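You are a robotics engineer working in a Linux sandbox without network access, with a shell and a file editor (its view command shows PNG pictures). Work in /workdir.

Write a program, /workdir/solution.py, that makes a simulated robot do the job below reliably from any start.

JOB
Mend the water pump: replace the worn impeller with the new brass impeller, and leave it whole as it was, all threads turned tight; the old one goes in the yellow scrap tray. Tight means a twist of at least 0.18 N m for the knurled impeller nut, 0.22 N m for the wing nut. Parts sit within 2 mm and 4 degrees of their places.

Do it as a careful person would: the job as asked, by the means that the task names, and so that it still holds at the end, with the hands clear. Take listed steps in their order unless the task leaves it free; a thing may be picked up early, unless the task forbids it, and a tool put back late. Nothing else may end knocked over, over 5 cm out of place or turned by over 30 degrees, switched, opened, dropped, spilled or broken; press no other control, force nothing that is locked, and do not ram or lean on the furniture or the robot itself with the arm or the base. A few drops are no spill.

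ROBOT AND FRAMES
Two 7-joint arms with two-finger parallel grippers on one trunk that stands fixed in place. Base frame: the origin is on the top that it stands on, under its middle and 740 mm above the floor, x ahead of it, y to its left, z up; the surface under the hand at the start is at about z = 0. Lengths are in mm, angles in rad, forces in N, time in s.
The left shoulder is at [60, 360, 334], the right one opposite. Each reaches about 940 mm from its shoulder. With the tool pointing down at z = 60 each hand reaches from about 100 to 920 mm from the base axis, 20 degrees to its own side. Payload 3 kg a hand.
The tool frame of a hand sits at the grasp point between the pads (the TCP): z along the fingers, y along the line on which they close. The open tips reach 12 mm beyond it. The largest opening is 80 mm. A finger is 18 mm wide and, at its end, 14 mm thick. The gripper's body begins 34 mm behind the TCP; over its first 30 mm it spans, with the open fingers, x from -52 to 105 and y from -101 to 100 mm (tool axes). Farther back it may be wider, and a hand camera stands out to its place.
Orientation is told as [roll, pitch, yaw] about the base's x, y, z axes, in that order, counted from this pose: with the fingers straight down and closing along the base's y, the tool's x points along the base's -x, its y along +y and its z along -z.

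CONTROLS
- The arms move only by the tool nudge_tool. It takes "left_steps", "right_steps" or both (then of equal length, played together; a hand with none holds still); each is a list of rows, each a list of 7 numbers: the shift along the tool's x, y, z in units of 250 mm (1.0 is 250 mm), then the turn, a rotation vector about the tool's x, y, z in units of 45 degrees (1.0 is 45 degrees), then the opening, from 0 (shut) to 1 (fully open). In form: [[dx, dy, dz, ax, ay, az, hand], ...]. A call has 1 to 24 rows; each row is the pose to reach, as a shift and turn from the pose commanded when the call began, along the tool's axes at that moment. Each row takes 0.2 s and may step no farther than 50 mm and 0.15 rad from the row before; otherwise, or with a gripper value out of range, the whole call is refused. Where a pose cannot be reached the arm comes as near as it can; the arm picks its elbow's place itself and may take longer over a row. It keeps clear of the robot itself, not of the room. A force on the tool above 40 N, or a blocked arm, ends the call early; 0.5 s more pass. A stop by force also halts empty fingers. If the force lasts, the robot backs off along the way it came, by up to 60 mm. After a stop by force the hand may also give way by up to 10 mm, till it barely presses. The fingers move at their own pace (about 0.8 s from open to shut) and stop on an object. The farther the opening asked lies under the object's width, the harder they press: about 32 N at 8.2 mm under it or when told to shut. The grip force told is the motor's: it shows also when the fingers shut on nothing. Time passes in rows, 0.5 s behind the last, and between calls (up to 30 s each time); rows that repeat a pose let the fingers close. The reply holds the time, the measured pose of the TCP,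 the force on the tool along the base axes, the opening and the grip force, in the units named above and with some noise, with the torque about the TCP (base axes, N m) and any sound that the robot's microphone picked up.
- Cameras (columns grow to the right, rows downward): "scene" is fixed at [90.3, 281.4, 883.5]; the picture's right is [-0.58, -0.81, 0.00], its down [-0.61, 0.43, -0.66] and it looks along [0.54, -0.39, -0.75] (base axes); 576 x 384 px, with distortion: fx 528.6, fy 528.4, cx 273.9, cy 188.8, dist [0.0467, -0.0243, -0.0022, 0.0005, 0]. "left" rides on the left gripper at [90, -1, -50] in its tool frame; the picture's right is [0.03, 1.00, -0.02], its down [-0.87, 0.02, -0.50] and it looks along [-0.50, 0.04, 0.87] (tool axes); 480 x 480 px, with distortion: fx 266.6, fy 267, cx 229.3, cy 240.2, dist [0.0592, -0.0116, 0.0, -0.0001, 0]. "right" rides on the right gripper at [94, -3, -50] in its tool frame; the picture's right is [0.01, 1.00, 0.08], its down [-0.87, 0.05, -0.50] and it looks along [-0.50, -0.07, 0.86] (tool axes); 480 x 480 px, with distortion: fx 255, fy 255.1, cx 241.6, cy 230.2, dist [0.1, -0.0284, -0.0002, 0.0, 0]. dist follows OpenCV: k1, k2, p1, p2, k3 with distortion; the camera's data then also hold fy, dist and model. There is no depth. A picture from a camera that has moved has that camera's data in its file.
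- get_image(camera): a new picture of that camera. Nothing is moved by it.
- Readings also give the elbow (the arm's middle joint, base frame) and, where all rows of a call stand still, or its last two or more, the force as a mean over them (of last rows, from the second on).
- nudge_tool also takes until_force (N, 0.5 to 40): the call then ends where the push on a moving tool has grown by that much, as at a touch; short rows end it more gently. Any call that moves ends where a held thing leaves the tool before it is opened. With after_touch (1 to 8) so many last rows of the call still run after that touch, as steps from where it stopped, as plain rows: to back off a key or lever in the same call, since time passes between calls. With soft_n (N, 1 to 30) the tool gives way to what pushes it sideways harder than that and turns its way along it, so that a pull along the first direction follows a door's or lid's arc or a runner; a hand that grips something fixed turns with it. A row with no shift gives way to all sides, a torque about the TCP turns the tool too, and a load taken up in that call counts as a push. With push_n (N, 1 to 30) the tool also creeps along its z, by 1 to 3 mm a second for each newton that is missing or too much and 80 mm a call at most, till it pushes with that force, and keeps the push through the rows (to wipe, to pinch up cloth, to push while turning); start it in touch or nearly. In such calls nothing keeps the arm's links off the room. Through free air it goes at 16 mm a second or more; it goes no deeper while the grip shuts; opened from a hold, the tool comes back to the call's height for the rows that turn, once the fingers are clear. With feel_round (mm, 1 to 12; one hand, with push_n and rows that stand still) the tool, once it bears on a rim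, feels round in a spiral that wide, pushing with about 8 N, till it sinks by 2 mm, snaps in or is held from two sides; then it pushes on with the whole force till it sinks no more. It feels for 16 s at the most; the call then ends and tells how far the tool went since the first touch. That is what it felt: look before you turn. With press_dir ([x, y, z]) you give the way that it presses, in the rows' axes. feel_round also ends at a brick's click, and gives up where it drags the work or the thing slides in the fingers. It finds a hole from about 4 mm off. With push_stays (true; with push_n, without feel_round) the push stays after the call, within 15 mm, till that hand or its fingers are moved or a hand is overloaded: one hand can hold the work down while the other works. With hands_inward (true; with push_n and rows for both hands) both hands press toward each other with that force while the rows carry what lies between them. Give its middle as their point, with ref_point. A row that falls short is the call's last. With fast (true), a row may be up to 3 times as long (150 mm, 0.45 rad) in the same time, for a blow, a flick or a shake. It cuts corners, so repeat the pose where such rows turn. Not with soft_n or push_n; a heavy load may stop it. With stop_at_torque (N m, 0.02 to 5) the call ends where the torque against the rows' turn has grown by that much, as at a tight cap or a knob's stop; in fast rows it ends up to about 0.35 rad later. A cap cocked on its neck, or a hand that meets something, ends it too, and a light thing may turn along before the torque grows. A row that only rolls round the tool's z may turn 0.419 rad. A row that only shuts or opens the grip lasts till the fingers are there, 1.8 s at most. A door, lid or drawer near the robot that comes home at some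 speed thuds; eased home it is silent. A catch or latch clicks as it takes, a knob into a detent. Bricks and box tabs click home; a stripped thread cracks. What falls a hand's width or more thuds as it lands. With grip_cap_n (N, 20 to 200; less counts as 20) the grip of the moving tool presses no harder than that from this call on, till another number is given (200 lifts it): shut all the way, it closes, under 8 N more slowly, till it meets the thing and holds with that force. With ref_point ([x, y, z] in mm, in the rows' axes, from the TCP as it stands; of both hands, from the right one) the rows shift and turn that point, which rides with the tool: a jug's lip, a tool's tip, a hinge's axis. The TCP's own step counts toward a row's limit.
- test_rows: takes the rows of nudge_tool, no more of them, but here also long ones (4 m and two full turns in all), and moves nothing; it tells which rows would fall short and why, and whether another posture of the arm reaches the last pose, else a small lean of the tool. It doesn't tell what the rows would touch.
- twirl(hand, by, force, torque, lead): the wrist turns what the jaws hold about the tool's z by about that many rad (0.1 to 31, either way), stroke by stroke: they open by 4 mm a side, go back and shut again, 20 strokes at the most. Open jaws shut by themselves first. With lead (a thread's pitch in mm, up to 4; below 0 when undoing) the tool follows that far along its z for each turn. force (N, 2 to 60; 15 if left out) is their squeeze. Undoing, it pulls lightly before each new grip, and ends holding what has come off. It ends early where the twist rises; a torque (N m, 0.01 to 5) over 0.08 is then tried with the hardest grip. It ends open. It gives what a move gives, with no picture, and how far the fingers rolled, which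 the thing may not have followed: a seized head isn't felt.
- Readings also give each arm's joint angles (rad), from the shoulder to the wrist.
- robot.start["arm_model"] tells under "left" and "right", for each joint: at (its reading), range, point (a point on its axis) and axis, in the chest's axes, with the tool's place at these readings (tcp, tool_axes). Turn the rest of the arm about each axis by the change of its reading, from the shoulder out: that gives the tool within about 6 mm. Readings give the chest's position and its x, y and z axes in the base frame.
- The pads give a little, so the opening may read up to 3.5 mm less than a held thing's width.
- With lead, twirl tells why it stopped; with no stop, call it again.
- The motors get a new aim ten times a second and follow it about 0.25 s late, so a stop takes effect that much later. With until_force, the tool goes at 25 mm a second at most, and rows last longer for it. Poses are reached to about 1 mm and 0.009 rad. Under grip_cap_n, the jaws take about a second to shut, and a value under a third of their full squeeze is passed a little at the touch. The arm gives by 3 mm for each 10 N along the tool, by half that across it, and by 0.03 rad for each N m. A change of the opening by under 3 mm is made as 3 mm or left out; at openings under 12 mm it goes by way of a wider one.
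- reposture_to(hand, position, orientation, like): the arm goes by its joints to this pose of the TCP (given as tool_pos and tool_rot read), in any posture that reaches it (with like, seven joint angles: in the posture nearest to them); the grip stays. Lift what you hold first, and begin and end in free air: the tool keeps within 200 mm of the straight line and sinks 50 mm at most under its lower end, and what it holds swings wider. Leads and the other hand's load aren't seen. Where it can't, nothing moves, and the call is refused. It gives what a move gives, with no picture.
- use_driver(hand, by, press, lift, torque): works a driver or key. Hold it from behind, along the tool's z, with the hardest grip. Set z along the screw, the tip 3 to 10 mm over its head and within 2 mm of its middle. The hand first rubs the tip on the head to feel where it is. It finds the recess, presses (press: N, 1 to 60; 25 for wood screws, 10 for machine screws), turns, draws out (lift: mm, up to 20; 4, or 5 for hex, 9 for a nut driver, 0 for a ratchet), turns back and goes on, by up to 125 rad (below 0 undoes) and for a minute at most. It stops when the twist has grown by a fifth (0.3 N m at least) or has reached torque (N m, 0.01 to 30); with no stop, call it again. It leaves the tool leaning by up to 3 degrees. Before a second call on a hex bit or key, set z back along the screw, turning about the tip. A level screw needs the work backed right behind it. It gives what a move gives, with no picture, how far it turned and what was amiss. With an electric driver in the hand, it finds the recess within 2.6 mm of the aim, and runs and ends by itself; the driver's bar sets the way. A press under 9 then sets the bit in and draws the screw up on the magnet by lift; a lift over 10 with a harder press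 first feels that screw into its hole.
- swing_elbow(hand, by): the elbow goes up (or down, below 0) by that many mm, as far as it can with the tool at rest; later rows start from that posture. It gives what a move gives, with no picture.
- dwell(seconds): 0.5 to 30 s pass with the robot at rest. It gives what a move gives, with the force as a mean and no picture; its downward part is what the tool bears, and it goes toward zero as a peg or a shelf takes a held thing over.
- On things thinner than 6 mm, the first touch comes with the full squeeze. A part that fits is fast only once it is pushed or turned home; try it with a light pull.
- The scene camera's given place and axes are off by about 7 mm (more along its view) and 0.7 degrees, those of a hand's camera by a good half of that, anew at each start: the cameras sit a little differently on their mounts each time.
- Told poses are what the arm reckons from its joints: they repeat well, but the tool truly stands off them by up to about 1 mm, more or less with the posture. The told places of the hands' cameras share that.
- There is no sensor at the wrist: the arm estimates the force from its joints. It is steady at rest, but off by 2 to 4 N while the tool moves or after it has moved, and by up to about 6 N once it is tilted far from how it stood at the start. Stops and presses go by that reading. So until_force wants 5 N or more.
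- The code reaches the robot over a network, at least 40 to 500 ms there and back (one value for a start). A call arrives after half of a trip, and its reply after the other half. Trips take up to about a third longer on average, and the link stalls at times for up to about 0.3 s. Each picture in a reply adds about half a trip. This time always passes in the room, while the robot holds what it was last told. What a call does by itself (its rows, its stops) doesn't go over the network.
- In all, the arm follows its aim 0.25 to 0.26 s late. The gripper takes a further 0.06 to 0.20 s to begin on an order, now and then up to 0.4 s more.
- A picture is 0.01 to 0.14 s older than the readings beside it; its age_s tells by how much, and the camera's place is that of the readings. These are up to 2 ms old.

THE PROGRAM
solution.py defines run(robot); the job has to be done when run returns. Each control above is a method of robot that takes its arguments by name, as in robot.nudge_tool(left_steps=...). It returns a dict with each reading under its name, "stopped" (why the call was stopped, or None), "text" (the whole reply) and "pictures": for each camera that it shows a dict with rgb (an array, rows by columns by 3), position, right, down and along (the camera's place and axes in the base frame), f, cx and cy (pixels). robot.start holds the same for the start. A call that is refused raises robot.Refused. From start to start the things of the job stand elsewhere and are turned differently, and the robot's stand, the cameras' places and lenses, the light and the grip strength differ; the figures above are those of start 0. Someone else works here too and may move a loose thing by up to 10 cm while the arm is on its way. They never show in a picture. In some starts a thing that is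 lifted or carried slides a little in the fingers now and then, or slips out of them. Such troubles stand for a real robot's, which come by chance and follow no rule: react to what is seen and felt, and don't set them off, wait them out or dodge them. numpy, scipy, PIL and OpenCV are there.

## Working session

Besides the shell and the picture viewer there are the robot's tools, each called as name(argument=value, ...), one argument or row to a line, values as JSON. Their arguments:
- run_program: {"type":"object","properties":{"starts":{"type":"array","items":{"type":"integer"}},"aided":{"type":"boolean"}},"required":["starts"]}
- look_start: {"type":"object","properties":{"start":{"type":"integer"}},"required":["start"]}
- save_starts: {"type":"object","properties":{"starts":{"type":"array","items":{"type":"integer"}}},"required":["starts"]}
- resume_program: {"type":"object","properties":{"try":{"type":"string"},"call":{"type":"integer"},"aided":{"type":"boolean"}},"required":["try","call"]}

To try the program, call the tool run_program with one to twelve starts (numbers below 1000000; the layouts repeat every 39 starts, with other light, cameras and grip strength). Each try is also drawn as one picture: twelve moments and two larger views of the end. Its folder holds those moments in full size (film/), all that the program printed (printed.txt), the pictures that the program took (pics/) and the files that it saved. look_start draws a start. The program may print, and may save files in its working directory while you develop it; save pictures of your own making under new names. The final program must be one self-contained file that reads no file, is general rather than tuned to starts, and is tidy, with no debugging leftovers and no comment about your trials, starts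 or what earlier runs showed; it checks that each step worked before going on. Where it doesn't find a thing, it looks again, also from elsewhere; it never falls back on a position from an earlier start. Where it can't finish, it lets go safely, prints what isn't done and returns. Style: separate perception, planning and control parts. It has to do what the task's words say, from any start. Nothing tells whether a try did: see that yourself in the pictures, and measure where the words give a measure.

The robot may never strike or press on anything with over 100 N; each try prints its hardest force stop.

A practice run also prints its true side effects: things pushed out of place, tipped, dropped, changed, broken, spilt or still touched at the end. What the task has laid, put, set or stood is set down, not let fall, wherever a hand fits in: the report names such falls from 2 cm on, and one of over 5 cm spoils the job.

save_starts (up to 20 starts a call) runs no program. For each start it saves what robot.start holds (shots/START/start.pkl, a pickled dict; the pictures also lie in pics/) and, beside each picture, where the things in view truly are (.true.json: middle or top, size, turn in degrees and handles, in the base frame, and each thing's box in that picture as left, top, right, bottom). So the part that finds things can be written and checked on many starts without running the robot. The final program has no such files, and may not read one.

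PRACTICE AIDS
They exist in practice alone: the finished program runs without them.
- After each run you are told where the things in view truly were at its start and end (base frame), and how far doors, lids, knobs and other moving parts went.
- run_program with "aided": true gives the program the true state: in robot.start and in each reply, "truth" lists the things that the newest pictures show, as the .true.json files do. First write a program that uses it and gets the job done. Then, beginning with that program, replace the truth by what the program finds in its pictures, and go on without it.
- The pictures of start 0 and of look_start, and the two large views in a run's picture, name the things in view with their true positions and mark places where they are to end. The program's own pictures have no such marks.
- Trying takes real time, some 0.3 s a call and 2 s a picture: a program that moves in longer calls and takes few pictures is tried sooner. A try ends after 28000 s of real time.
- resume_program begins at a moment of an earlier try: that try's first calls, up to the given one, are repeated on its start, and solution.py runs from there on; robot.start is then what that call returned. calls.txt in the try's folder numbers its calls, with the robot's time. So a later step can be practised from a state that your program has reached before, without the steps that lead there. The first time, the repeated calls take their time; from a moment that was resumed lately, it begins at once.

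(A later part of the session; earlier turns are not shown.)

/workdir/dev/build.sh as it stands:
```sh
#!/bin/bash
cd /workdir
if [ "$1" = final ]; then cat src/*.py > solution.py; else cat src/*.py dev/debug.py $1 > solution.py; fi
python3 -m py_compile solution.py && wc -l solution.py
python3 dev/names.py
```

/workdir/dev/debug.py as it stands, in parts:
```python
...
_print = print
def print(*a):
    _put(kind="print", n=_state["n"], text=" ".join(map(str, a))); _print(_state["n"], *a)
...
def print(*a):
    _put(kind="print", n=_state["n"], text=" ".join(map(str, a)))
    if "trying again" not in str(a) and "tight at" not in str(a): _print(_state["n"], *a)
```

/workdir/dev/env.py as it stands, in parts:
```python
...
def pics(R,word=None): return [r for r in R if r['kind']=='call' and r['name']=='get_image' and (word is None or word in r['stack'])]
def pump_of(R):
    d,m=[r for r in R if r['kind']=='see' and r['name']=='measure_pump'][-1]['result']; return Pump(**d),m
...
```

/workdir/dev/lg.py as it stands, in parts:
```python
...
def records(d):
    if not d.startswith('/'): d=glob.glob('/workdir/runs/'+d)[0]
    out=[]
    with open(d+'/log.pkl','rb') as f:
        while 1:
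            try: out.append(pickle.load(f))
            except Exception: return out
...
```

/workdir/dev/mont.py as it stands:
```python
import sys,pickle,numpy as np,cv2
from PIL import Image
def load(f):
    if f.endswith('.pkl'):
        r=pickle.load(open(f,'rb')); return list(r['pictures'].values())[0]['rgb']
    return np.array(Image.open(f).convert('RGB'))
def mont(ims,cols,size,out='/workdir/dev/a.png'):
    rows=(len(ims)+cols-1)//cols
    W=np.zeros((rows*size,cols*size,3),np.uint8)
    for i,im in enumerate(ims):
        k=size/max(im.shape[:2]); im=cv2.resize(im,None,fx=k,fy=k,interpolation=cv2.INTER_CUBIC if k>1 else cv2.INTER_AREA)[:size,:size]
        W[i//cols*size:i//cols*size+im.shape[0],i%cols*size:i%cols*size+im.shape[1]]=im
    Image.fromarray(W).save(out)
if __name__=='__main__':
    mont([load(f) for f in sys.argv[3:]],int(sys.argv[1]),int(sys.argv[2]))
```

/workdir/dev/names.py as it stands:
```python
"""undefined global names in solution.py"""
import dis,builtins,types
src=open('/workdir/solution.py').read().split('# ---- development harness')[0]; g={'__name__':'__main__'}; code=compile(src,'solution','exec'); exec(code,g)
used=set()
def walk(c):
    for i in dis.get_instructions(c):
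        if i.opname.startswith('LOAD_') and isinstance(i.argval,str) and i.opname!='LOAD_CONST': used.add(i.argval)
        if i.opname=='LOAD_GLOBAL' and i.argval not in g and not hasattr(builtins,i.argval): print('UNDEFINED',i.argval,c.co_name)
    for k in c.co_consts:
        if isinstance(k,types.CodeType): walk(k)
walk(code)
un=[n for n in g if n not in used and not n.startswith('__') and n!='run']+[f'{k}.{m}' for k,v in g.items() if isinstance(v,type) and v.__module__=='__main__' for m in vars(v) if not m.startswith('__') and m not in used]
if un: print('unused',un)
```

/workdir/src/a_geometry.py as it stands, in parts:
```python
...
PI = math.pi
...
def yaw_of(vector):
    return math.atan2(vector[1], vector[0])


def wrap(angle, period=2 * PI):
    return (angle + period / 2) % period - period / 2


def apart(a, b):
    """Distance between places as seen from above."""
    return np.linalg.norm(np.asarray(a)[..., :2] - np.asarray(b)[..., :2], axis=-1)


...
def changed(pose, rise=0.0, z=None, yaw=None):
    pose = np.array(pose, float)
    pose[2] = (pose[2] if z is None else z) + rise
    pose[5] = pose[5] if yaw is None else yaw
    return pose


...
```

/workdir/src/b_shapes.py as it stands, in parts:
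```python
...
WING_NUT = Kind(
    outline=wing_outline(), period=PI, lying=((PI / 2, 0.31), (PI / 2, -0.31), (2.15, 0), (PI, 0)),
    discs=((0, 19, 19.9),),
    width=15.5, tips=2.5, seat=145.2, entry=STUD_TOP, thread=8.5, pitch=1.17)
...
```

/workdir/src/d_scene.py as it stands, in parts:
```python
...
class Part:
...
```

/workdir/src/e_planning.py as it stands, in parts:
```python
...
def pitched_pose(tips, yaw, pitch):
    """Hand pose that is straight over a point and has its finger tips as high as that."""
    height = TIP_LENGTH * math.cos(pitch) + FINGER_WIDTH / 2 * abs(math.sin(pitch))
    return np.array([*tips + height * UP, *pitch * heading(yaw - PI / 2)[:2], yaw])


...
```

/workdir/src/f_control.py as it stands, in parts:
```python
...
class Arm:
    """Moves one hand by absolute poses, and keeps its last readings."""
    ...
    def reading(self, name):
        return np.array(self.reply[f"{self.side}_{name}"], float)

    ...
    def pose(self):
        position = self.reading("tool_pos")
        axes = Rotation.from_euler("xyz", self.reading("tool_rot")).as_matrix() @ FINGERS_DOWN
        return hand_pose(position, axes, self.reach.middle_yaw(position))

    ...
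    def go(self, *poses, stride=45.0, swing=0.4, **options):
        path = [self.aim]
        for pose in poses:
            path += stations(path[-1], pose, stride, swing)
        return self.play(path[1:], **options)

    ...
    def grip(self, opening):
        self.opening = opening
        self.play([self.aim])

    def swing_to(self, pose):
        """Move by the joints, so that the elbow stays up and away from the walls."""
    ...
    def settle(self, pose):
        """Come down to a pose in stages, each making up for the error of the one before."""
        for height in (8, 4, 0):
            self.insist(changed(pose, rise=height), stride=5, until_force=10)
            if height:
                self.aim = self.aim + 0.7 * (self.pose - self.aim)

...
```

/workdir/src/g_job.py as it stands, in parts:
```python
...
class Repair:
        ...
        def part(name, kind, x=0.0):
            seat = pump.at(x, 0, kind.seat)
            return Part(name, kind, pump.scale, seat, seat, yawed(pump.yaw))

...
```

run_program(
  starts=[0,1,5,7,12,21,30,33],
  aided=true,
)

```text
start 0: the program ran to its end; ended at 3002 s after 1192 calls; force stops 0; side effects: wp cover on the floor; picture: runs/028_start0/film.png
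truly, at the start (base frame, mm): new brass impeller middle [545.0, 60.0, 13.0], turned 98.0 degrees; pump inlet cover middle [705.0, -5.0, 158.0], turned -170.0 degrees; knurled impeller nut middle [705.0, -5.0, 158.0], turned -170.0 degrees; wing nut middle [770.0, 6.0, 154.0], turned -170.0 degrees; wing nut middle [639.0, -17.0, 154.0], turned -170.0 degrees; pan top [431.0, -86.0, 4.0], turned -154.0 degrees; leaflet middle [700.0, -284.0, 142.0], turned -169.0 degrees; yellow scrap tray middle [431.0, -86.0, 15.0], turned -154.0 degrees
truly, at the end (base frame, mm): new brass impeller middle [545.0, 60.0, 13.0], turned 98.0 degrees; pump inlet cover middle [365.0, 755.0, -717.0], turned 144.0 degrees; knurled impeller nut middle [705.0, -5.0, 158.0], turned -170.0 degrees; wing nut middle [684.0, 139.0, 6.0], turned 134.0 degrees; wing nut middle [460.0, 90.0, 6.0], turned 44.0 degrees; worn impeller middle [705.0, -5.0, 135.0], turned -170.0 degrees; leaflet middle [700.0, -284.0, 142.0], turned -169.0 degrees; yellow scrap tray middle [431.0, -86.0, 15.0], turned -154.0 degrees
first  drop at 0.75
780   FAIL the hand cannot get at the first wing nut
second drop at 0.18
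943   FAIL the hand cannot get at the second wing nut
cover drop at 0.07
1190   FAIL the fingers missed the cover
1192 done

start 1: the program ran to its end; ended at 1034 s after 424 calls; force stops 0; side effects: none; picture: runs/028_start1/film.png
truly, at the start (base frame, mm): new brass impeller middle [357.0, -73.0, 5.0], turned -156.0 degrees; pump inlet cover middle [704.0, -174.0, 171.0], turned -178.0 degrees; knurled impeller nut middle [704.0, -174.0, 173.0], turned 148.0 degrees; wing nut middle [780.0, -171.0, 167.0], turned -65.0 degrees; wing nut middle [628.0, -177.0, 166.0], turned -178.0 degrees; pan top [432.0, -258.0, -6.0], turned 167.0 degrees; yellow scrap tray middle [432.0, -258.0, 6.0], turned 167.0 degrees; leaflet middle [704.0, -451.0, 114.0], turned -176.0 degrees
truly, at the end (base frame, mm): new brass impeller middle [357.0, -73.0, 5.0], turned -156.0 degrees; pump inlet cover middle [702.0, -157.0, 193.0], turned -180.0 degrees; knurled impeller nut middle [704.0, -174.0, 173.0], turned 146.0 degrees; wing nut middle [790.0, 15.0, -1.0], turned 61.0 degrees; wing nut middle [715.0, -336.0, -1.0], turned 12.0 degrees; pan top [432.0, -258.0, -6.0], turned 167.0 degrees; yellow scrap tray middle [432.0, -258.0, 6.0], turned 167.0 degrees
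first  drop at 0.09
191   FAIL the hand cannot get at the first wing nut
second drop at 0.06
349   FAIL the hand cannot get at the second wing nut
cover drop at 0.07
422   FAIL the cover was not found
424 done

start 5: the program ran to its end; ended at 1318 s after 672 calls; force stops 0; side effects: wp old was dropped, not set down; picture: runs/028_start5/film.png
truly, at the start (base frame, mm): new brass impeller middle [562.0, 323.0, 11.0], turned 83.0 degrees; pump inlet cover middle [757.0, 337.0, 172.0], turned -145.0 degrees; knurled impeller nut middle [757.0, 337.0, 172.0], turned -145.0 degrees; wing nut middle [818.0, 380.0, 169.0], turned 118.0 degrees; wing nut middle [696.0, 295.0, 168.0], turned -145.0 degrees; pan top [574.0, 99.0, 0.0], turned -127.0 degrees; yellow scrap tray middle [574.0, 99.0, 11.0], turned -127.0 degrees
truly, at the end (base frame, mm): new brass impeller middle [562.0, 323.0, 11.0], turned 84.0 degrees; pump inlet cover middle [427.0, 227.0, 22.0], turned -145.0 degrees; knurled impeller nut middle [873.0, 500.0, 8.0], turned -102.0 degrees; wing nut middle [733.0, 520.0, 4.0], turned -49.0 degrees; wing nut middle [609.0, 474.0, 4.0], turned -165.0 degrees; worn impeller middle [589.0, 93.0, 14.0], turned -113.0 degrees; pan top [574.0, 99.0, 0.0], turned -127.0 degrees
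first  drop at 0.14
197   FAIL the hand cannot get at the first wing nut
second drop at 0.04
371   FAIL the hand cannot get at the second wing nut
cover drop at 0.03
  ok
knurle drop at 0.74
  ok
worn i drop at 0.69
672 done

start 7: the program ran to its end; ended at 826 s after 360 calls; force stops 0; side effects: wp cover on the floor; wp wing0 on the floor; picture: runs/028_start7/film.png
truly, at the start (base frame, mm): new brass impeller middle [473.0, 116.0, 7.0], turned -10.0 degrees; pump inlet cover middle [714.0, 52.0, 170.0], turned -166.0 degrees; knurled impeller nut middle [714.0, 52.0, 170.0], turned -166.0 degrees; wing nut middle [787.0, 71.0, 168.0], turned 65.0 degrees; wing nut middle [642.0, 34.0, 168.0], turned -77.0 degrees; pan top [441.0, -115.0, -4.0], turned -123.0 degrees; leaflet middle [816.0, -214.0, 121.0], turned -170.0 degrees
truly, at the end (base frame, mm): new brass impeller middle [473.0, 116.0, 7.0], turned -10.0 degrees; pump inlet cover middle [578.0, 347.0, -711.0], turned 36.0 degrees; knurled impeller nut middle [714.0, 52.0, 170.0], turned -166.0 degrees; wing nut middle [616.0, 27.0, 4.0], turned 152.0 degrees; worn impeller middle [714.0, 52.0, 145.0], turned -166.0 degrees; pan top [441.0, -115.0, -4.0], turned -123.0 degrees; yellow scrap tray middle [441.0, -115.0, 7.0], turned -123.0 degrees
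first  drop at 0.18
  ok
second drop at 0.11
277   FAIL the hand cannot get at the second wing nut
cover drop at 0.05
358   FAIL the cover was not found
360 done

start 12: the program ran to its end; ended at 1339 s after 550 calls; force stops 0; side effects: wp cover on the floor; picture: runs/028_start12/film.png
truly, at the start (base frame, mm): new brass impeller middle [420.0, -165.0, 7.0], turned 85.0 degrees; pump inlet cover middle [615.0, -292.0, 158.0], turned 172.0 degrees; knurled impeller nut middle [615.0, -292.0, 157.0], turned 172.0 degrees; wing nut middle [683.0, -302.0, 155.0], turned 25.0 degrees; wing nut middle [546.0, -283.0, 154.0], turned 172.0 degrees; pan top [320.0, -337.0, -2.0], turned -178.0 degrees; leaflet middle [569.0, -562.0, 132.0], turned 175.0 degrees; yellow scrap tray middle [320.0, -337.0, 9.0], turned -178.0 degrees
truly, at the end (base frame, mm): new brass impeller middle [420.0, -165.0, 7.0], turned 85.0 degrees; pump inlet cover middle [1151.0, 423.0, -713.0], turned 69.0 degrees; knurled impeller nut middle [615.0, -292.0, 157.0], turned 172.0 degrees; wing nut middle [733.0, -198.0, 1.0], turned 102.0 degrees; wing nut middle [660.0, -191.0, 1.0], turned -45.0 degrees; worn impeller middle [615.0, -292.0, 134.0], turned 172.0 degrees; pan top [320.0, -337.0, -2.0], turned -178.0 degrees; yellow scrap tray middle [320.0, -337.0, 9.0], turned -178.0 degrees
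first  drop at 0.80
246   FAIL the hand cannot get at the first wing nut
second drop at 0.13
428   FAIL the hand cannot get at the second wing nut
cover drop at 0.08
548   FAIL the cover was not found
550 done

start 21: the program ran to its end; ended at 1570 s after 762 calls; force stops 0; side effects: wp old was dropped, not set down; picture: runs/028_start21/film.png
truly, at the start (base frame, mm): new brass impeller middle [648.0, -46.0, 14.0], turned 137.0 degrees; pump inlet cover middle [677.0, -209.0, 168.0], turned 178.0 degrees; knurled impeller nut middle [677.0, -209.0, 168.0], turned 178.0 degrees; wing nut middle [749.0, -211.0, 164.0], turned 178.0 degrees; wing nut middle [606.0, -207.0, 164.0], turned 178.0 degrees; pan top [438.0, -142.0, 4.0], turned 106.0 degrees; leaflet middle [561.0, -420.0, 143.0], turned 177.0 degrees
truly, at the end (base frame, mm): new brass impeller middle [647.0, -46.0, 14.0], turned 135.0 degrees; pump inlet cover middle [788.0, -68.0, 26.0], turned 178.0 degrees; knurled impeller nut middle [644.0, -112.0, 11.0], turned 49.0 degrees; wing nut middle [837.0, -19.0, 8.0], turned 70.0 degrees; wing nut middle [589.0, -127.0, 8.0], turned 117.0 degrees; worn impeller middle [413.0, -130.0, 18.0], turned -96.0 degrees; pan top [438.0, -143.0, 4.0], turned 106.0 degrees; leaflet middle [561.0, -420.0, 143.0], turned 177.0 degrees; yellow scrap tray middle [438.0, -143.0, 15.0], turned 106.0 degrees
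first  drop at 0.22
191   FAIL the hand cannot get at the first wing nut
second drop at 0.02
411   FAIL the hand cannot get at the second wing nut
cover drop at 0.08
  ok
knurle drop at 0.46
719   FAIL the arm was stopped on its way
worn i drop at 0.06
762 done

start 30: the program ran to its end; ended at 1576 s after 767 calls; force stops 0; side effects: wp old was dropped, not set down; picture: runs/028_start30/film.png
truly, at the start (base frame, mm): new brass impeller middle [553.0, 308.0, 13.0], turned -23.0 degrees; pump inlet cover middle [768.0, 289.0, 167.0], turned -149.0 degrees; knurled impeller nut middle [768.0, 289.0, 168.0], turned 74.0 degrees; wing nut middle [829.0, 325.0, 164.0], turned 29.0 degrees; wing nut middle [708.0, 252.0, 162.0], turned -149.0 degrees; pan top [531.0, 109.0, 3.0], turned -157.0 degrees; yellow scrap tray middle [531.0, 109.0, 13.0], turned -157.0 degrees
truly, at the end (base frame, mm): new brass impeller middle [553.0, 308.0, 13.0], turned -23.0 degrees; pump inlet cover middle [598.0, -52.0, 23.0], turned -149.0 degrees; knurled impeller nut middle [699.0, 443.0, 11.0], turned 45.0 degrees; wing nut middle [819.0, 426.0, 6.0], turned 91.0 degrees; wing nut middle [705.0, 357.0, 7.0], turned -81.0 degrees; worn impeller middle [502.0, 118.0, 17.0], turned -139.0 degrees; pan top [531.0, 109.0, 3.0], turned -157.0 degrees
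first  drop at 0.90
269   FAIL the hand cannot get at the first wing nut
second drop at 0.12
409   FAIL the hand cannot get at the second wing nut
cover drop at 0.03
  ok
knurle drop at 0.96
724   FAIL the arm was stopped on its way
worn i drop at 0.06
767 done

start 33: the program ran to its end; ended at 1832 s after 772 calls; force stops 0; side effects: wp cover on the floor; picture: runs/028_start33/film.png
truly, at the start (base frame, mm): new brass impeller middle [555.0, -108.0, 6.0], turned 144.0 degrees; pump inlet cover middle [624.0, -244.0, 155.0], turned 176.0 degrees; knurled impeller nut middle [624.0, -244.0, 155.0], turned 162.0 degrees; wing nut middle [692.0, -249.0, 151.0], turned 176.0 degrees; wing nut middle [556.0, -240.0, 151.0], turned 176.0 degrees; pan top [413.0, -267.0, -3.0], turned 29.0 degrees; leaflet middle [544.0, -525.0, 131.0], turned 175.0 degrees; yellow scrap tray middle [413.0, -267.0, 8.0], turned 29.0 degrees
truly, at the end (base frame, mm): new brass impeller middle [556.0, -108.0, 6.0], turned 144.0 degrees; pump inlet cover middle [448.0, -186.0, -714.0], turned -171.0 degrees; knurled impeller nut middle [624.0, -244.0, 155.0], turned 154.0 degrees; wing nut middle [830.0, -169.0, 3.0], turned 27.0 degrees; wing nut middle [730.0, -126.0, 3.0], turned 75.0 degrees; worn impeller middle [624.0, -244.0, 131.0], turned 176.0 degrees; pan top [413.0, -267.0, -3.0], turned 29.0 degrees; yellow scrap tray middle [413.0, -267.0, 8.0], turned 29.0 degrees; leaflet middle [544.0, -525.0, 131.0], turned 175.0 degrees
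first  drop at 0.92
280   FAIL the hand cannot get at the first wing nut
second drop at 0.93
  ok
cover drop at 0.09
770   FAIL the fingers missed the cover
772 done
```

```bash
cd /workdir/dev; python3 lg.py 028_start12 see,print | grep -v "SEE hunt" | sed -n 5,50p | cut -c1-200; echo; python3 lg.py 028_start30 see,print,stop | grep -v "SEE hunt" | awk '$1>560' | head -40| cut -c1-260
```

```text
28 SEE best_first standing brass impeller 0.66 [ 421.2 -166.4   -6.4] rise -126.1 err [ 1.2 -1.4  0. ] dyaw 0.4 tilt 0/0
28 SEE best_first standing brass impeller 0.16 [ 195.9 -362.2   -6.2] rise -125.9 err [-224.1 -197.2    0.3] dyaw 24.7 tilt 0/0
28 SEE best_first standing brass impeller 0.14 [ 195.4 -323.9   -6.3] rise -126.0 err [-224.6 -158.9    0.2] dyaw 17.1 tilt 0/0
28 SEE best_first standing brass impeller 0.14 [ 195.9 -399.6   -6.3] rise -126.0 err [-224.1 -234.6    0.2] dyaw 17.8 tilt 0/0
28 SEE best_first standing brass impeller 0.13 [ 195.4 -300.3   -6.3] rise -126.0 err [-224.6 -135.3    0.2] dyaw 3.4 tilt 0/0
28 SEE best_first standing brass impeller 0.09 [ 351.6 -315.8   -2.2] rise -122.0 err [ -68.4 -150.8    4.2] dyaw 24.6 tilt 0/0
35 SEE see_on_pump on_seat first wing nut 0.46 [ 547.5 -283.4  143.1] rise -0.0 err [ 1.5 -0.4 -0.6] dyaw 0.3 tilt 0/0
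99 SEE see_on_pump on_seat first wing nut 0.60 [ 547.3 -283.7  149.8] rise 6.6 err [ 1.3 -0.7  0.1] dyaw -0.4 tilt 0/0
112 PRINT dropped; trying again
133 SEE inspect standing first wing nut 0.20 [ 651.4 -210.8   -6.2] rise -149.4 err [  2.4 -12.8   3.1] dyaw 75.2 tilt 0/123
133 SEE inspect lying first wing nut 0.52 [ 643.  -194.5    8.5] rise -134.7 err [2.  0.1 2.1] dyaw -2.3 tilt 122/123
133 PRINT the hand cannot get at the first wing nut; trying again
144 SEE inspect standing first wing nut 0.20 [ 652.  -210.4   -6.2] rise -149.4 err [  3.  -12.4   3.1] dyaw 78.8 tilt 0/123
144 SEE inspect lying first wing nut 0.52 [ 642.9 -195.     7.9] rise -135.3 err [ 2.  -0.2  1.4] dyaw -1.8 tilt 122/123
144 PRINT the hand cannot get at the first wing nut; trying again
155 SEE inspect standing first wing nut 0.20 [ 651.9 -211.2   -6.2] rise -149.4 err [  2.9 -13.2   3.1] dyaw 76.8 tilt 0/123
155 SEE inspect lying first wing nut 0.49 [ 642.8 -195.4    6.8] rise -136.4 err [ 2.  -0.6  0.4] dyaw -1.4 tilt 122/123
155 PRINT the hand cannot get at the first wing nut; trying again
166 SEE inspect standing first wing nut 0.19 [ 651.  -210.3   -6.2] rise -149.4 err [  2.  -12.3   3.1] dyaw 77.3 tilt 0/123
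166 SEE inspect lying first wing nut 0.49 [ 642.9 -194.9    9. ] rise -134.2 err [ 1.9 -0.   2.4] dyaw -1.2 tilt 123/123
170 PRINT the fingers missed the first wing nut; trying again
192 SEE inspect standing first wing nut 0.20 [ 552.6 -312.6   -6.2] rise -149.4 err [-104.4 -117.6    3.1] dyaw -39.7 tilt 0/90
192 SEE inspect lying first wing nut 0.32 [ 543.3 -316.9    4.5] rise -138.7 err [-104.2 -125.8    4.2] dyaw -45.1 tilt 86/90
204 SEE inspect standing first wing nut 0.21 [ 666.2 -204.1   -6.2] rise -149.4 err [ 9.2 -9.1  3.1] dyaw 55.2 tilt 0/90
204 SEE inspect lying first wing nut 0.49 [ 649.3 -200.9    4.3] rise -138.9 err [ 1.5 -1.3  2.4] dyaw 1.2 tilt 95/90
211 PRINT the fingers missed the first wing nut; trying again
233 SEE inspect standing first wing nut 0.17 [ 672.4 -198.1   -6.2] rise -149.4 err [12.4 -7.1  3.1] dyaw -3.0 tilt 0/90
233 SEE inspect lying first wing nut 0.57 [ 654.3 -198.6    4.2] rise -139.0 err [ 1.2 -0.1  1.4] dyaw -0.9 tilt 100/90
233 PRINT the hand cannot get at the first wing nut; trying again
246 SEE inspect standing first wing nut 0.17 [ 671.7 -197.7   -6.2] rise -149.4 err [11.7 -6.7  3.1] dyaw -3.0 tilt 0/90
246 SEE inspect lying first wing nut 0.62 [ 654.6 -200.3    1.5] rise -141.7 err [ 0.5 -1.2 -2.1] dyaw 9.8 tilt 105/90
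246 PRINT the hand cannot get at the first wing nut; trying again
246 PRINT   FAIL the hand cannot get at the first wing nut
257 SEE see_on_pump on_seat second wing nut 0.46 [ 684.2 -302.   145. ] rise 1.8 err [1.2 0.  0.3] dyaw 0.3 tilt 0/0
315 SEE see_on_pump on_seat second wing nut 0.51 [ 684.3 -301.5  149.3] rise 6.1 err [ 1.3 -0.5 -0.4] dyaw -0.4 tilt 0/0
327 PRINT dropped; trying again
350 SEE inspect standing second wing nut 0.18 [ 647.8 -207.4   -6.2] rise -149.4 err [-12.2 -16.4   3.1] dyaw 56.4 tilt 0/90
350 SEE inspect lying second wing nut 0.63 [ 654.6 -198.6    4.5] rise -138.6 err [ 1.4 -0.1  1.8] dyaw -0.1 tilt 100/90
350 PRINT the hand cannot get at the second wing nut; trying again
363 SEE inspect standing second wing nut 0.15 [ 672.1 -197.5   -6.2] rise -149.4 err [12.1 -6.5  3.1] dyaw -2.9 tilt 0/90
363 SEE inspect lying second wing nut 0.60 [ 654.4 -199.7    2.3] rise -140.9 err [ 0.5 -1.  -1.5] dyaw 7.1 tilt 106/90
363 PRINT the hand cannot get at the second wing nut; trying again
376 SEE inspect standing second wing nut 0.17 [ 656.8 -192.3   -6.2] rise -149.4 err [-3.2 -1.3  3.1] dyaw -47.5 tilt 0/90
376 SEE inspect lying second wing nut 0.60 [ 654.7 -200.     1.5] rise -141.7 err [ 0.7 -1.1 -2. ] dyaw 8.2 tilt 104/90
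376 PRINT the hand cannot get at the second wing nut; trying again
389 SEE inspect standing second wing nut 0.19 [ 651.5 -207.3   -6.2] rise -149.4 err [ -8.5 -16.3   3.1] dyaw 58.6 tilt 0/90

583 SEE see_on_pump on_seat knurled nut 0.77 [768.3 289.  162.4] rise 7.0 err [ 0.3 -0.  -0.1] dyaw 13.1 tilt 0/0
597 t1206 set_down/dropping/grip [768.4 461.2 228.8] -0.201 -0.031 -0.761 F[-2. -0.  2.] Mz0.09 w31.0 g0 HELD [ 45.1 -15.9 224.2] tilt 90 heard: thud
597 PRINT dropped; trying again
620 SEE inspect on_seat knurled nut 0.21 [768.3 288.7 153.4] rise -1.9 err [  69.3 -154.3  153. ] dyaw -14.3 tilt 0/89
620 SEE inspect lying knurled nut 0.34 [808.1 279.3 152.8] rise -2.5 err [ 101.5 -161.4  134.9] dyaw 28.6 tilt 131/89
632 SEE inspect on_seat knurled nut 0.19 [768.1 288.8 153.6] rise -1.8 err [  69.1 -154.2  153.1] dyaw -14.3 tilt 0/89
632 SEE inspect lying knurled nut 0.31 [735.3 314.1 152.2] rise -3.2 err [  42.8 -133.2  134.1] dyaw 15.6 tilt 132/89
645 SEE inspect standing knurled nut 0.35 [697.3 444.7  -1.5] rise -156.8 err [-1.7  1.7 -1.9] dyaw -14.3 tilt 0/89
645 SEE inspect lying knurled nut 0.39 [697.2 444.9  -0.4] rise -155.8 err [-1.7  1.6 -0.9] dyaw -14.3 tilt 1/89
665 SEE inspect on_seat knurled nut 0.24 [768.1 288.9 153.6] rise -1.7 err [  69.1 -154.1  153.2] dyaw -14.3 tilt 0/89
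665 SEE inspect lying knurled nut 0.59 [768.  288.9 141.3] rise -14.1 err [  69.  -154.1  140.8] dyaw -14.3 tilt 0/89
680 SEE check_hold in_hand knurled nut 0.25 [767.7 468.7  17.4] rise -137.9 err [68.7 25.7 16.9] dyaw -45.0 tilt 0/89
683 t1386 dropping/carry/settle [768.5 468.9  27.6] -0.002 0.003 -1.051 F[-1.  2. -1.] Mz0.03 w24.4 g43 HELD [ 12.  -73.2  16.8] tilt 89 stopped in row 2 (left hand): TOUCH
683 PRINT the arm was stopped on its way; trying again
687 SEE check_hold in_hand knurled nut 0.27 [767.9 468.4  15. ] rise -140.3 err [68.9 25.4 14.6] dyaw -44.9 tilt 0/89
690 t1402 dropping/carry/settle [769.5 468.3  27.2] 0.002 0.002 -1.050 F[-3.  0.  2.] Mz0.14 w24.4 g43 HELD [ 13.1 -73.8  16.1] tilt 89 stopped in row 2 (left hand): TOUCH
690 PRINT the arm was stopped on its way; trying again
694 SEE check_hold in_hand knurled nut 0.23 [767.5 468.8  14.6] rise -140.8 err [68.5 25.8 14.1] dyaw -45.4 tilt 0/89
697 t1419 dropping/carry/settle [769.5 468.5  27.3] -0.002 0.007 -1.052 F[-0.  2.  2.] Mz0.14 w24.4 g43 HELD [ 12.7 -73.8  16.5] tilt 89 stopped in row 2 (left hand): TOUCH
697 PRINT the arm was stopped on its way; trying again
701 SEE check_hold in_hand knurled nut 0.23 [767.5 468.7  14.9] rise -140.4 err [68.5 25.7 14.5] dyaw -45.0 tilt 0/89
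703 t1434 dropping/carry/settle [767.8 468.5  27.2] -0.004 0.002 -1.051 F[-1.  1. -1.] Mz-0.08 w24.4 g43 HELD [ 12.  -72.3  16.5] tilt 89 stopped in row 1 (left hand): TOUCH
703 PRINT the arm was stopped on its way; trying again
707 SEE check_hold in_hand knurled nut 0.24 [768.  468.6  14.8] rise -140.6 err [69.  25.7 14.3] dyaw -45.0 tilt 0/89
710 t1450 dropping/carry/settle [770.5 468.6  26.8] -0.001 0.001 -1.051 F[-1. -0.  1.] Mz0.14 w24.4 g43 HELD [ 13.3 -74.8  15.9] tilt 89 stopped in row 2 (left hand): TOUCH
710 PRINT the arm was stopped on its way; trying again
714 SEE check_hold in_hand knurled nut 0.22 [766.9 468.1  18.6] rise -136.7 err [67.9 25.1 18.1] dyaw -45.0 tilt 0/89
717 t1467 dropping/carry/settle [769.1 468.8  26.7] 0.000 0.003 -1.052 F[-1.  2.  2.] Mz0.03 w24.8 g43 HELD [ 12.3 -73.7  15.7] tilt 89 stopped in row 2 (left hand): TOUCH
717 PRINT the arm was stopped on its way; trying again
721 SEE check_hold in_hand knurled nut 0.23 [767.6 468.4  14.8] rise -140.6 err [68.6 25.4 14.3] dyaw -45.0 tilt 0/89
724 t1483 dropping/carry/settle [768.7 468.9  26.6] 0.000 0.004 -1.052 F[-4.  2.  2.] Mz0.15 w24.8 g43 HELD [ 12.  -73.4  15.6] tilt 89 stopped in row 2 (left hand): TOUCH
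724 PRINT the arm was stopped on its way; trying again
724 PRINT   FAIL the arm was stopped on its way
732 SEE find_tray {'position': array([529.8, 107.8,  -1.8]), 'yaw': np.float64(0.3990209244178801), 'side': np.float64(142.87812583213125)}
734 t1500 set_down/dropping/grip [575.7  92.6 229.9] -0.001 0.000 -0.372 F[-1.  1.  1.] Mz0.1 w32.7 g0 HELD [ 12.5 371.5 218.5] tilt 89 heard: thud
734 PRINT dropped; trying again
742 SEE see_on_pump on_seat worn impeller 0.20 [768.5 288.6 129. ] rise 1.9 err [266.5 170.6 125.7] dyaw -25.4 tilt 0/0
765 SEE inspect standing worn impeller 0.77 [502.3 118.    2.1] rise -124.9 err [ 0.3  0.  -1.2] dyaw 3.0 tilt 0/0
765 SEE inspect lying worn impeller 0.77 [502.4 118.    1.7] rise -125.3 err [ 0.4  0.1 -1.6] dyaw 2.8 tilt 0/0
767 PRINT done
```

```bash
cd /workdir/dev; for s in 0 1 5 21 30 33; do echo == $s; python3 lg.py 028_start$s see,print | grep -v "SEE hunt" | grep "inspect lying\|PRINT" | head -7 | cut -c1-170; done
```

```text
== 0
182 PRINT dropped; trying again
208 SEE inspect lying first wing nut 0.48 [488.6 148.7   7.9] rise -136.1 err [-0.9  0.2  0.1] dyaw 0.1 tilt 94/90
244 SEE inspect lying first wing nut 0.33 [625.4  50.8  12.4] rise -131.6 err [165.9 -40.3   0.1] dyaw 16.9 tilt 129/123
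256 SEE inspect lying first wing nut 0.32 [636.1 -49.6   3.1] rise -140.9 err [-135.7  -55.4 -141.1] dyaw 89.5 tilt 10/0
263 SEE inspect lying first wing nut 0.17 [598.2 -10.8 161.7] rise 17.7 err [-163.2  -17.     2.6] dyaw 78.4 tilt 121/0
277 SEE inspect lying first wing nut 0.24 [335.2 -45.   11.6] rise -132.4 err [-123.5 -138.7    5.6] dyaw 6.8 tilt 90/123
300 SEE inspect lying first wing nut 0.45 [460.6  93.5  11.3] rise -132.7 err [ 0.3 -0.1  0.4] dyaw -2.2 tilt 119/123
== 1
103 PRINT dropped; trying again
129 SEE inspect lying first wing nut 0.28 [393.1 -63.3   4.7] rise -149.9 err [-331.1  275.3   -0.5] dyaw 59.5 tilt 123/90
137 SEE inspect lying first wing nut 0.60 [ 713.7 -325.9   -0.4] rise -155.0 err [ 1.1 -1.   0.6] dyaw -0.1 tilt 90/90
137 PRINT the hand cannot get at the first wing nut; trying again
146 SEE inspect lying first wing nut 0.61 [ 713.3 -325.7   -0.4] rise -155.0 err [ 0.6 -0.8  0.2] dyaw 0.3 tilt 92/90
146 PRINT the hand cannot get at the first wing nut; trying again
155 SEE inspect lying first wing nut 0.60 [ 713.2 -325.5    0.9] rise -153.8 err [ 0.5 -0.6  1. ] dyaw 1.0 tilt 94/90
== 5
114 PRINT dropped; trying again
137 SEE inspect lying first wing nut 0.68 [732.6 390.    0.2] rise -156.0 err [  31.    54.  -165.8] dyaw 30.7 tilt 80/0
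137 PRINT the hand cannot get at the first wing nut; trying again
145 SEE inspect lying first wing nut 0.76 [749.6 395.6  -2.9] rise -159.0 err [ -66.     4.9 -170. ] dyaw 77.7 tilt 80/0
145 PRINT the hand cannot get at the first wing nut; trying again
155 SEE inspect lying first wing nut 0.63 [741.6 394.2   1.7] rise -154.4 err [  37.6   57.4 -164.4] dyaw 17.5 tilt 80/0
155 PRINT the hand cannot get at the first wing nut; trying again
== 21
97 PRINT dropped; trying again
119 SEE inspect lying first wing nut 0.67 [ 713.  -162.    13.2] rise -140.2 err [117.1 -43.    6.1] dyaw 20.7 tilt 85/89
119 PRINT the hand cannot get at the first wing nut; trying again
130 SEE inspect lying first wing nut 0.68 [ 698.  -153.7    9.5] rise -143.8 err [104.2 -36.1   2.4] dyaw 37.3 tilt 85/89
130 PRINT the hand cannot get at the first wing nut; trying again
140 SEE inspect lying first wing nut 0.63 [ 707.1 -159.2    4.7] rise -148.7 err [113.9 -41.8  -2. ] dyaw 37.3 tilt 83/89
140 PRINT the hand cannot get at the first wing nut; trying again
== 30
146 PRINT dropped; trying again
169 SEE inspect lying first wing nut 0.45 [719.3 368.1   7.1] rise -143.9 err [ 0.1  0.4 -0.3] dyaw -2.4 tilt 92/90
176 PRINT the fingers missed the first wing nut; trying again
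193 SEE inspect lying first wing nut 0.23 [814.5 124.9  -3.6] rise -154.6 err [ 109.9 -232.8   -0.1] dyaw -50.8 tilt 4/96
204 SEE inspect lying first wing nut 0.49 [714.9 359.3   8. ] rise -143.0 err [-0.2 -0.  -1.1] dyaw 3.1 tilt 101/96
204 PRINT the hand cannot get at the first wing nut; trying again
217 SEE inspect lying first wing nut 0.52 [714.8 358.6   7.6] rise -143.5 err [-0.5 -0.3 -1.1] dyaw -1.1 tilt 99/96
== 33
101 PRINT dropped; trying again
127 SEE inspect lying first wing nut 0.50 [752.5 -94.1   0.3] rise -140.0 err [0.2 1.1 0.5] dyaw -1.4 tilt 89/90
131 PRINT the fingers missed the first wing nut; trying again
156 SEE inspect lying first wing nut 0.47 [ 755.6 -112.1    0.7] rise -139.6 err [ 0.4 -0.1 -0.6] dyaw 1.6 tilt 97/90
163 PRINT the fingers missed the first wing nut; trying again
185 SEE inspect lying first wing nut 0.29 [579.5 -81.   -2. ] rise -142.3 err [-168.5   54.2   -3. ] dyaw -13.0 tilt 96/123
197 SEE inspect lying first wing nut 0.48 [ 745.5 -134.4    4.6] rise -135.7 err [-1.2 -0.4  0.2] dyaw -0.3 tilt 116/123
```

```bash
cd /workdir/dev; python3 lg.py 028_start33 127 132 | grep -v "SEE hunt"| cut -c1-230; python3 lg.py 028_start33 156 164 | grep -v "SEE hunt"| cut -c1-230; python3 lg.py 028_start33 197 216 | grep -v "SEE hunt"| cut -c1-230; python3 lg.py 028_start0 208 226 | grep -v "SEE hunt"| cut -c1-230
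```

```text
127 PIC pursue/park/find/hunt/inspect/look
127 SEE inspect standing first wing nut 0.12 [737.9 -90.6  -8.4] rise -148.7 err [-10.1  -4.6   1.8] dyaw 29.4 tilt 0/90
127 SEE inspect lying first wing nut 0.50 [752.5 -94.1   0.3] rise -140.0 err [0.2 1.1 0.5] dyaw -1.4 tilt 89/90
128 t266 park/bring_out/reach_to [746.  -80.2  37.5] 0.002 -0.344 -1.051 F[-1. -2.  1.] Mz0.08 w49.9 g0  
129 t269 pursue/park/bring_out [746.2 -80.    7.4] 0.000 -0.353 -1.051 F[-1. -0.  1.] Mz0.07 w49.9 g0  
130 t269 pursue/park/bring_out [746.  -79.9   8.4] 0.000 -0.353 -1.051 F[-0. -1.  0.] Mz0.09 w49.9 g0  
131 t271 bring_out/seize/grip [746.2 -79.9   7.8] 0.003 -0.353 -1.051 F[ 1. -0.  1.] Mz-0.05 w0.0 g30  
131 PRINT the fingers missed the first wing nut; trying again
132 t272 pursue/recover/grip [746.2 -79.9   7.7] 0.003 -0.353 -1.051 F[ 1. -0.  1.] Mz-0.05 w12.0 g0  
156 PIC pursue/park/find/hunt/inspect/look
156 SEE inspect standing first wing nut 0.18 [ 752.4 -108.2   -8. ] rise -148.3 err [ 3.4 -4.2  2.2] dyaw 12.0 tilt 0/90
156 SEE inspect lying first wing nut 0.47 [ 755.6 -112.1    0.7] rise -139.6 err [ 0.4 -0.1 -0.6] dyaw 1.6 tilt 97/90
157 t336 bring_out/reach_to/travel [ 757.7 -117.6  222.4] 0.002 -0.002 -0.956 F[-1. -0. -0.] Mz0.01 w49.9 g0  
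158 t338 bring_out/reach_to/travel [746.3 -99.3 222.8] 0.002 -0.349 -0.915 F[-1. -0. -1.] Mz-0.03 w49.9 g0  
159 t340 bring_out/reach_to/travel [746.1 -99.5  79. ] 0.001 -0.347 -0.915 F[-0. -1.  1.] Mz-0.01 w49.9 g0  
160 t342 bring_out/reach_to/travel [746.1 -99.1  36.9] 0.001 -0.347 -0.915 F[ 0. -1.  1.] Mz0.1 w49.9 g0  
161 t345 pursue/park/bring_out [746.4 -99.2   7.5] 0.001 -0.347 -0.915 F[-2.  1.  2.] Mz-0.13 w49.9 g0  
162 t345 pursue/park/bring_out [745.6 -99.9   7.9] 0.001 -0.347 -0.915 F[-1. -1.  1.] Mz-0.04 w49.9 g0  
163 t347 bring_out/seize/grip [745.4 -99.6   7.9] 0.005 -0.348 -0.915 F[-0. -1.  0.] Mz0.05 w0.0 g33  
163 PRINT the fingers missed the first wing nut; trying again
164 t348 pursue/recover/grip [745.5 -99.5   8. ] 0.005 -0.348 -0.915 F[-1. -1.  0.] Mz0.06 w12.0 g0  
197 PIC pursue/park/find/hunt/inspect/look
197 SEE inspect standing first wing nut 0.12 [ 740.9 -149.8   -8.3] rise -148.6 err [  2.9 -12.8   2. ] dyaw 26.1 tilt 0/123
197 SEE inspect lying first wing nut 0.48 [ 745.5 -134.4    4.6] rise -135.7 err [-1.2 -0.4  0.2] dyaw -0.3 tilt 116/123
198 t449 bring_out/reach_to/travel [ 744.9 -150.6  222.3] 0.002 -0.002 -0.996 F[-0.  0. -1.] Mz-0.07 w43.9 g0  
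199 t453 reach_to/travel/swing_to [ 744.9 -150.9  223.5] -0.002 -0.002 1.281 F[-1.  0. -0.] Mz-0.1 w43.9 g0  
200 t455 bring_out/reach_to/travel [ 736.  -131.6  222.8] 0.000 0.548 1.307 F[-1. -0.  1.] Mz-0.01 w43.9 g0  
201 t463 bring_out/reach_to/travel [ 735.9 -131.8   38.4] 0.002 0.550 1.307 F[-2.  1.  0.] Mz-0.04 w43.9 g0  
202 t465 pursue/park/bring_out [ 736.1 -131.7    8.3] 0.002 0.550 1.307 F[-2. -0.  1.] Mz0.08 w43.9 g0  
203 t466 pursue/park/bring_out [ 736.1 -131.5    9.8] 0.002 0.550 1.307 F[-2. -0. -0.] Mz0.03 w43.9 g0  
204 t467 bring_out/seize/grip [ 737.1 -131.4   11.9] -0.002 0.546 1.308 F[-1.  1.  4.] Mz0.09 w10.0 g44  
204 PRINT the fingers missed the first wing nut; trying again
205 t469 pursue/recover/grip [ 737.  -131.3   11.7] 0.002 0.550 1.309 F[-2.  1. -2.] Mz0.08 w22.1 g0  
206 t472 pursue/recover [ 735.9 -132.7  222.6] 0.002 0.550 1.309 F[-2. -0. -1.] Mz-0.07 w22.1 g0  
207 t474 hunt/look/travel [ 735.9 -132.5  222.7] 0.002 0.550 1.309 F[-2. -0. -1.] Mz-0.04 w79.5 g0  
208 t478 look/travel/swing_to [ 734.4 -113.8  253.1] 0.002 0.000 -1.098 F[-0. -1. -1.] Mz0.02 w79.5 g0  
209 PIC pursue/park/find/hunt/look/look
210 t480 look/travel/swing_to [ 723.7 -142.7  252.1] 0.003 -0.002 0.373 F[-1.  1.  0.] Mz-0.04 w79.5 g0  
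211 PIC pursue/park/find/hunt/look/look
212 t483 look/travel/swing_to [ 752.  -156.9  252.9] 0.003 -0.002 1.834 F[-2.  0. -1.] Mz-0.02 w79.5 g0  
213 PIC pursue/park/find/hunt/look/look
214 t486 look/travel/swing_to [ 768.7 -130.2  253.1] 0.002 0.000 -2.981 F[-1. -1. -0.] Mz0.05 w79.5 g0  
215 PIC pursue/park/find/hunt/look/look
216 t514 reach_to/travel/swing_to [ 717.2 -131.4  222.8] 0.002 0.002 -3.070 F[-1. -1.  1.] Mz-0.24 w79.5 g0  
208 PIC pursue/park/find/hunt/inspect/look
208 SEE inspect standing first wing nut 0.14 [492.2 144.2  -0.6] rise -144.6 err [-3.8  3.2  2.4] dyaw 19.8 tilt 0/90
208 SEE inspect lying first wing nut 0.48 [488.6 148.7   7.9] rise -136.1 err [-0.9  0.2  0.1] dyaw 0.1 tilt 94/90
209 t421 bring_out/reach_to/travel [507.6 135.3 221.4] 0.002 -0.002 -0.458 F[-1.  1. -1.] Mz0.14 w48.5 g0  
210 t426 reach_to/travel/swing_to [508.6 135.2 221. ] 0.003 0.000 2.210 F[-1.  0. -1.] Mz0.07 w48.5 g0  
211 t427 bring_out/reach_to/travel [498.2 137.2 221.6] -0.005 -0.051 2.225 F[ 0.  0. -0.] Mz0.13 w48.5 g0  
212 t429 bring_out/reach_to/travel [498.7 137.5  86.6] -0.003 -0.051 2.224 F[ 1.  4. -1.] Mz0.16 w48.5 g0  
213 t432 bring_out/reach_to/travel [498.2 136.6  42.7] -0.002 -0.050 2.224 F[-1.  2. -2.] Mz0.22 w48.5 g0  
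214 t434 pursue/park/bring_out [498.6 136.5  12.8] -0.002 -0.050 2.224 F[ 0.  2. -0.] Mz0.42 w48.5 g0  
215 t435 pursue/park/bring_out [498.5 136.5  13.5] -0.002 -0.050 2.224 F[-0.  1. -1.] Mz0.33 w48.5 g0  
216 t437 bring_out/seize/grip [498.6 136.5  13.6] -0.002 -0.050 2.224 F[-1.  1. -0.] Mz0.33 w34.9 g32  
217 t439 park/bring_out/seize [498.4 137.3  21.6] -0.002 -0.050 2.224 F[-1.  1. -1.] Mz0.21 w34.9 g32 HELD [-4.7  0.5  6.8] tilt 90 
218 t442 put_aside/reach_to/travel [497.9 137.2 221.4] -0.002 -0.050 2.224 F[-2.  1. -0.] Mz0.2 w34.9 g32 HELD [-4.5  0.   6.6] tilt 90 
219 t444 put_aside/reach_to/travel [454.6  95.9 221.2] 0.002 0.705 2.360 F[-2.  3. -1.] Mz0.22 w34.9 g32 HELD [-4.6  0.3  6.8] tilt 47 
220 t446 put_aside/reach_to/travel [454.8  95.9  94.2] 0.000 0.705 2.358 F[-2.  2. -0.] Mz0.08 w34.9 g32 HELD [-5.3 -0.2  6.3] tilt 47 
221 t449 put_aside/reach_to/travel [453.9  95.8  35.3] 0.001 0.703 2.360 F[-3.  2.  1.] Mz0.29 w34.9 g31 HELD [-4.9  0.5  6.7] tilt 47 
222 t453 bring_out/put_aside/lower [454.2  95.5  19.9] 0.001 0.703 2.358 F[-1.  2.  0.] Mz0.21 w34.9 g32 HELD [-5.1 -0.2  7.4] tilt 49 stopped in row 13 (right hand): TOUCH
223 t454 put_aside/release/grip [454.3  95.5  19.9] 0.001 0.703 2.358 F[-1.  2. -0.] Mz0.2 w46.8 g0 HELD [ 1.9 -2.3 19.8] tilt 123 
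224 t456 bring_out/put_aside/release [454.1  95.5  45.1] 0.001 0.703 2.360 F[-1.  1. -0.] Mz-0.02 w46.8 g0  
225 t458 hunt/look/travel [454.2  95.2 221.1] 0.001 0.702 2.360 F[ 0.  1. -0.] Mz-0.01 w79.8 g0  
226 t462 look/travel/swing_to [430.5 110.8 251.3] 0.001 0.002 -0.546 F[ 1.  1. -0.] Mz0.04 w79.8 g0  
```

```bash
cd /workdir/dev; cat x1.py | head -40; grep -n "^12[4-9]\b" ../runs/028_start33/calls.txt | cut -c1-150; python3 lg.py 028_start33 see | grep "measure_pump\|find_tray" | cut -c1-330
```

```text
def run(robot):
    np.set_printoptions(suppress=True,precision=2,linewidth=250)
    a=Arm(robot,'left'); a.opening=21.8
    robot.get_image(camera='left')
    def show(k):
        t=[(t['centre'],t['yaw'],t['tilt']) for t in a.reply['truth'] if 'wing' in t['name'] and t['centre'][0]>780]
        _print(k,'%.0f'%np.degrees(a.pose[5]),a.reading('force').round(),a.reading('moment')[2],a.width,t)
    p=a.aim.copy()
    a.go(changed(p,rise=18),stride=5); show('up')
    a.go(changed(p,rise=18,yaw=p[5]+PI-.8)); show('turn')
    a.go(changed(p,yaw=p[5]+PI-.8),stride=5); show('down')
    for d in [-.3]+[-.1]*8+[1.3]+[.12]*12:
        a.go(changed(a.aim,yaw=a.aim[5]+d)); show(d)
        if abs(a.reading('moment')[2])>1.2 and d>0: break
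124:124 257.6 s reposture_to
125:125 259.7 s nudge_tool
126:126 260.5 s nudge_tool
127:127 260.5 s get_image
128:128 266.1 s nudge_tool
129:129 268.6 s nudge_tool
16 SEE measure_pump [{'position': array([ 628.5, -245.4,   -8.2]), 'yaw': np.float64(6.220643144011474), 'scale': np.float64(1.048561465254158)}, array([-0.5, -2.1, -8.7, -0. ,  0. , -0. ])]
24 SEE measure_pump [{'position': array([ 624.5, -244.1,   -8.2]), 'yaw': np.float64(6.218963143462903), 'scale': np.float64(1.0226818460635019)}, array([ 0.3, -3.2,  2.6, -0. ,  0. , -0. ])]
24 SEE find_tray {'position': array([ 412.3, -267.9,   -8.2]), 'yaw': np.float64(0.5096258035782492), 'side': np.float64(138.9743095713565)}
```

```bash
cd /workdir/dev; cat > x1.py <<'EOF'

def run(robot):
    np.set_printoptions(suppress=True,precision=1,linewidth=250)
    a=Arm(robot,'right'); a.opening=40; Z=-8.2
    spot=np.array([690,-110,Z])
    for pitch in (0,.35,.5,.65,-.35,-.7,-.9,-1.05,-1.2):
        p=pitched_pose(spot,2.2,pitch)
        a.go(changed(a.aim,z=90)); a.swing_to(changed(p,z=90))
        a.go(changed(p,rise=-6),stride=2,until_force=6)
        _print(pitch,'touch over plan %.1f'%(a.pose[2]-p[2]),'tcp %.1f'%(a.pose[2]-Z),a.reading('force').round(),a.reading('moment'),a.reading('joint angles'),str(a.reply['stopped'])[-30:])
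EOF
./build.sh dev/x1.py
```

```text
1745 solution.py
```

resume_program(
  try="028_start33",
  call=126,
  aided=true,
)

```text
start 33: the program ran to its end; ended at 344 s after 33 calls; force stops 0; side effects: the hand isn't clear of wp impeller; picture: runs/029_start33/film.png
truly, at the start (base frame, mm): new brass impeller middle [555.0, -108.0, 6.0], turned 144.0 degrees; pump inlet cover middle [624.0, -244.0, 155.0], turned 176.0 degrees; knurled impeller nut middle [624.0, -244.0, 155.0], turned 162.0 degrees; wing nut middle [692.0, -249.0, 151.0], turned 176.0 degrees; wing nut middle [556.0, -240.0, 151.0], turned 176.0 degrees; pan top [413.0, -267.0, -3.0], turned 29.0 degrees; leaflet middle [544.0, -525.0, 131.0], turned 175.0 degrees; yellow scrap tray middle [413.0, -267.0, 8.0], turned 29.0 degrees
truly, at the end (base frame, mm): new brass impeller middle [555.0, -108.0, 6.0], turned 144.0 degrees; pump inlet cover middle [624.0, -245.0, 155.0], turned 177.0 degrees; knurled impeller nut middle [624.0, -244.0, 155.0], turned 162.0 degrees; wing nut middle [692.0, -249.0, 151.0], turned 177.0 degrees; wing nut middle [748.0, -86.0, 0.0], turned -154.0 degrees; pan top [413.0, -267.0, -3.0], turned 29.0 degrees; yellow scrap tray middle [413.0, -267.0, 8.0], turned 29.0 degrees; leaflet middle [544.0, -525.0, 131.0], turned 175.0 degrees
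0 touch over plan 1.4 tcp 13.4 [-0.  0.  2.] [ 0.2  0.1 -0.1] [ 0.4  0.9 -0.   1.6  0.   0.6 -1.8] , as far along as the tool got
0.35 touch over plan 85.3 tcp 99.7 [-2.  0.  1.] [-0.  -0.   0.1] [ 0.3  0.8 -0.   1.6  0.4  1.  -2.1] , as far along as the tool got
0.5 touch over plan 87.0 tcp 101.8 [-1.  2.  0.] [-0.1 -0.2  0. ] [ 0.3  0.8 -0.1  1.5  0.5  1.1 -2.1] , as far along as the tool got
0.65 touch over plan 85.9 tcp 100.9 [-2.  0.  0.] [ 0.1 -0.  -0.1] [ 0.3  0.9  0.   1.4  0.6  1.2 -2.2] , as far along as the tool got
-0.35 touch over plan 1.4 tcp 15.8 [-0. -1.  1.] [ 0.3  0.1 -0. ] [ 0.4  0.9 -0.   1.7 -0.6  0.6 -1.3] , as far along as the tool got
-0.7 touch over plan 1.1 tcp 16.1 [-1. -0.  1.] [ 0.1  0.3 -0. ] [ 0.5  0.9 -0.   1.6 -1.   0.8 -0.9] , as far along as the tool got
-0.9 touch over plan 1.0 tcp 15.5 [-1. -1.  1.] [ 0.3  0.1 -0.1] [ 0.6  1.  -0.   1.6 -1.2  1.  -0.8] , as far along as the tool got
-1.05 touch over plan 9.5 tcp 23.3 [-0. -1. -1.] [-0.1  0.3  0. ] [ 0.6  1.  -0.   1.5 -1.3  1.1 -0.7] , as far along as the tool got
-1.2 touch over plan 20.1 tcp 32.8 [-0. -1.  0.] [-0.   0.1 -0.1] [ 0.6  1.  -0.   1.5 -1.3  1.3 -0.7] , as far along as the tool got
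```

```bash
cd /workdir/dev; cat > mk.py <<'EOF'
from env import *
R=records(sys.argv[1]); n=int(sys.argv[2]); pump,m=pump_of(R)
p=[r for r in R if r['kind']=='see' and r['n']<=n and r['name']=='locate_lying'][-1]['result'][1]
print(f"\n_P=Part('n',WING_NUT,{p['scale']},np.zeros(3),np.array({p['position'].tolist()}),np.array({p['axes'].tolist()})); _Z={pump.position[2]}; _SIDE='{pics(R)[-1]['side']}'")
EOF
python3 mk.py 028_start33 127 > x1.py; cat >> x1.py <<'EOF'
def run(robot):
    np.set_printoptions(suppress=True,precision=1,linewidth=250)
    a=Arm(robot,_SIDE); robot.get_image(camera=_SIDE); part=_P
    def show(k):
        t=min([t for t in a.reply['truth'] if 'wing' in t['name']],key=lambda t:apart(t['centre'],part.position))
        _print(k,a.pose[:3],a.reading('force').round(),a.width,a.reading('finger_force'),t['centre'],t['yaw'],t['tilt'],t['foot_top_z'])
    yaw=yaw_of(part.axes[:,2])+PI; yaw=a.aim[5]+wrap(yaw-a.aim[5]); w=37.4*part.scale
    c=part.position+part.axes[:,2]*15*part.scale; _print(part.axes*100,yaw,w)
    p=pitched_pose(np.array([*c[:2],_Z+1.2]),yaw,.4)
    a.opening=w+8; a.go(changed(p,rise=25)); a.settle(changed(p,rise=1)); show('down')
    for o in (w+4,w+.5,w-3,0):
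        a.grip(o); show(o)
    a.go(changed(a.aim,rise=30),stride=3); show('up')
    q=pitched_pose(np.array([*c[:2],_Z+1.2]),yaw,-.2)
    a.go(changed(q,rise=30)); show('pitched')
EOF
./build.sh dev/x1.py
```

```text
1752 solution.py
```

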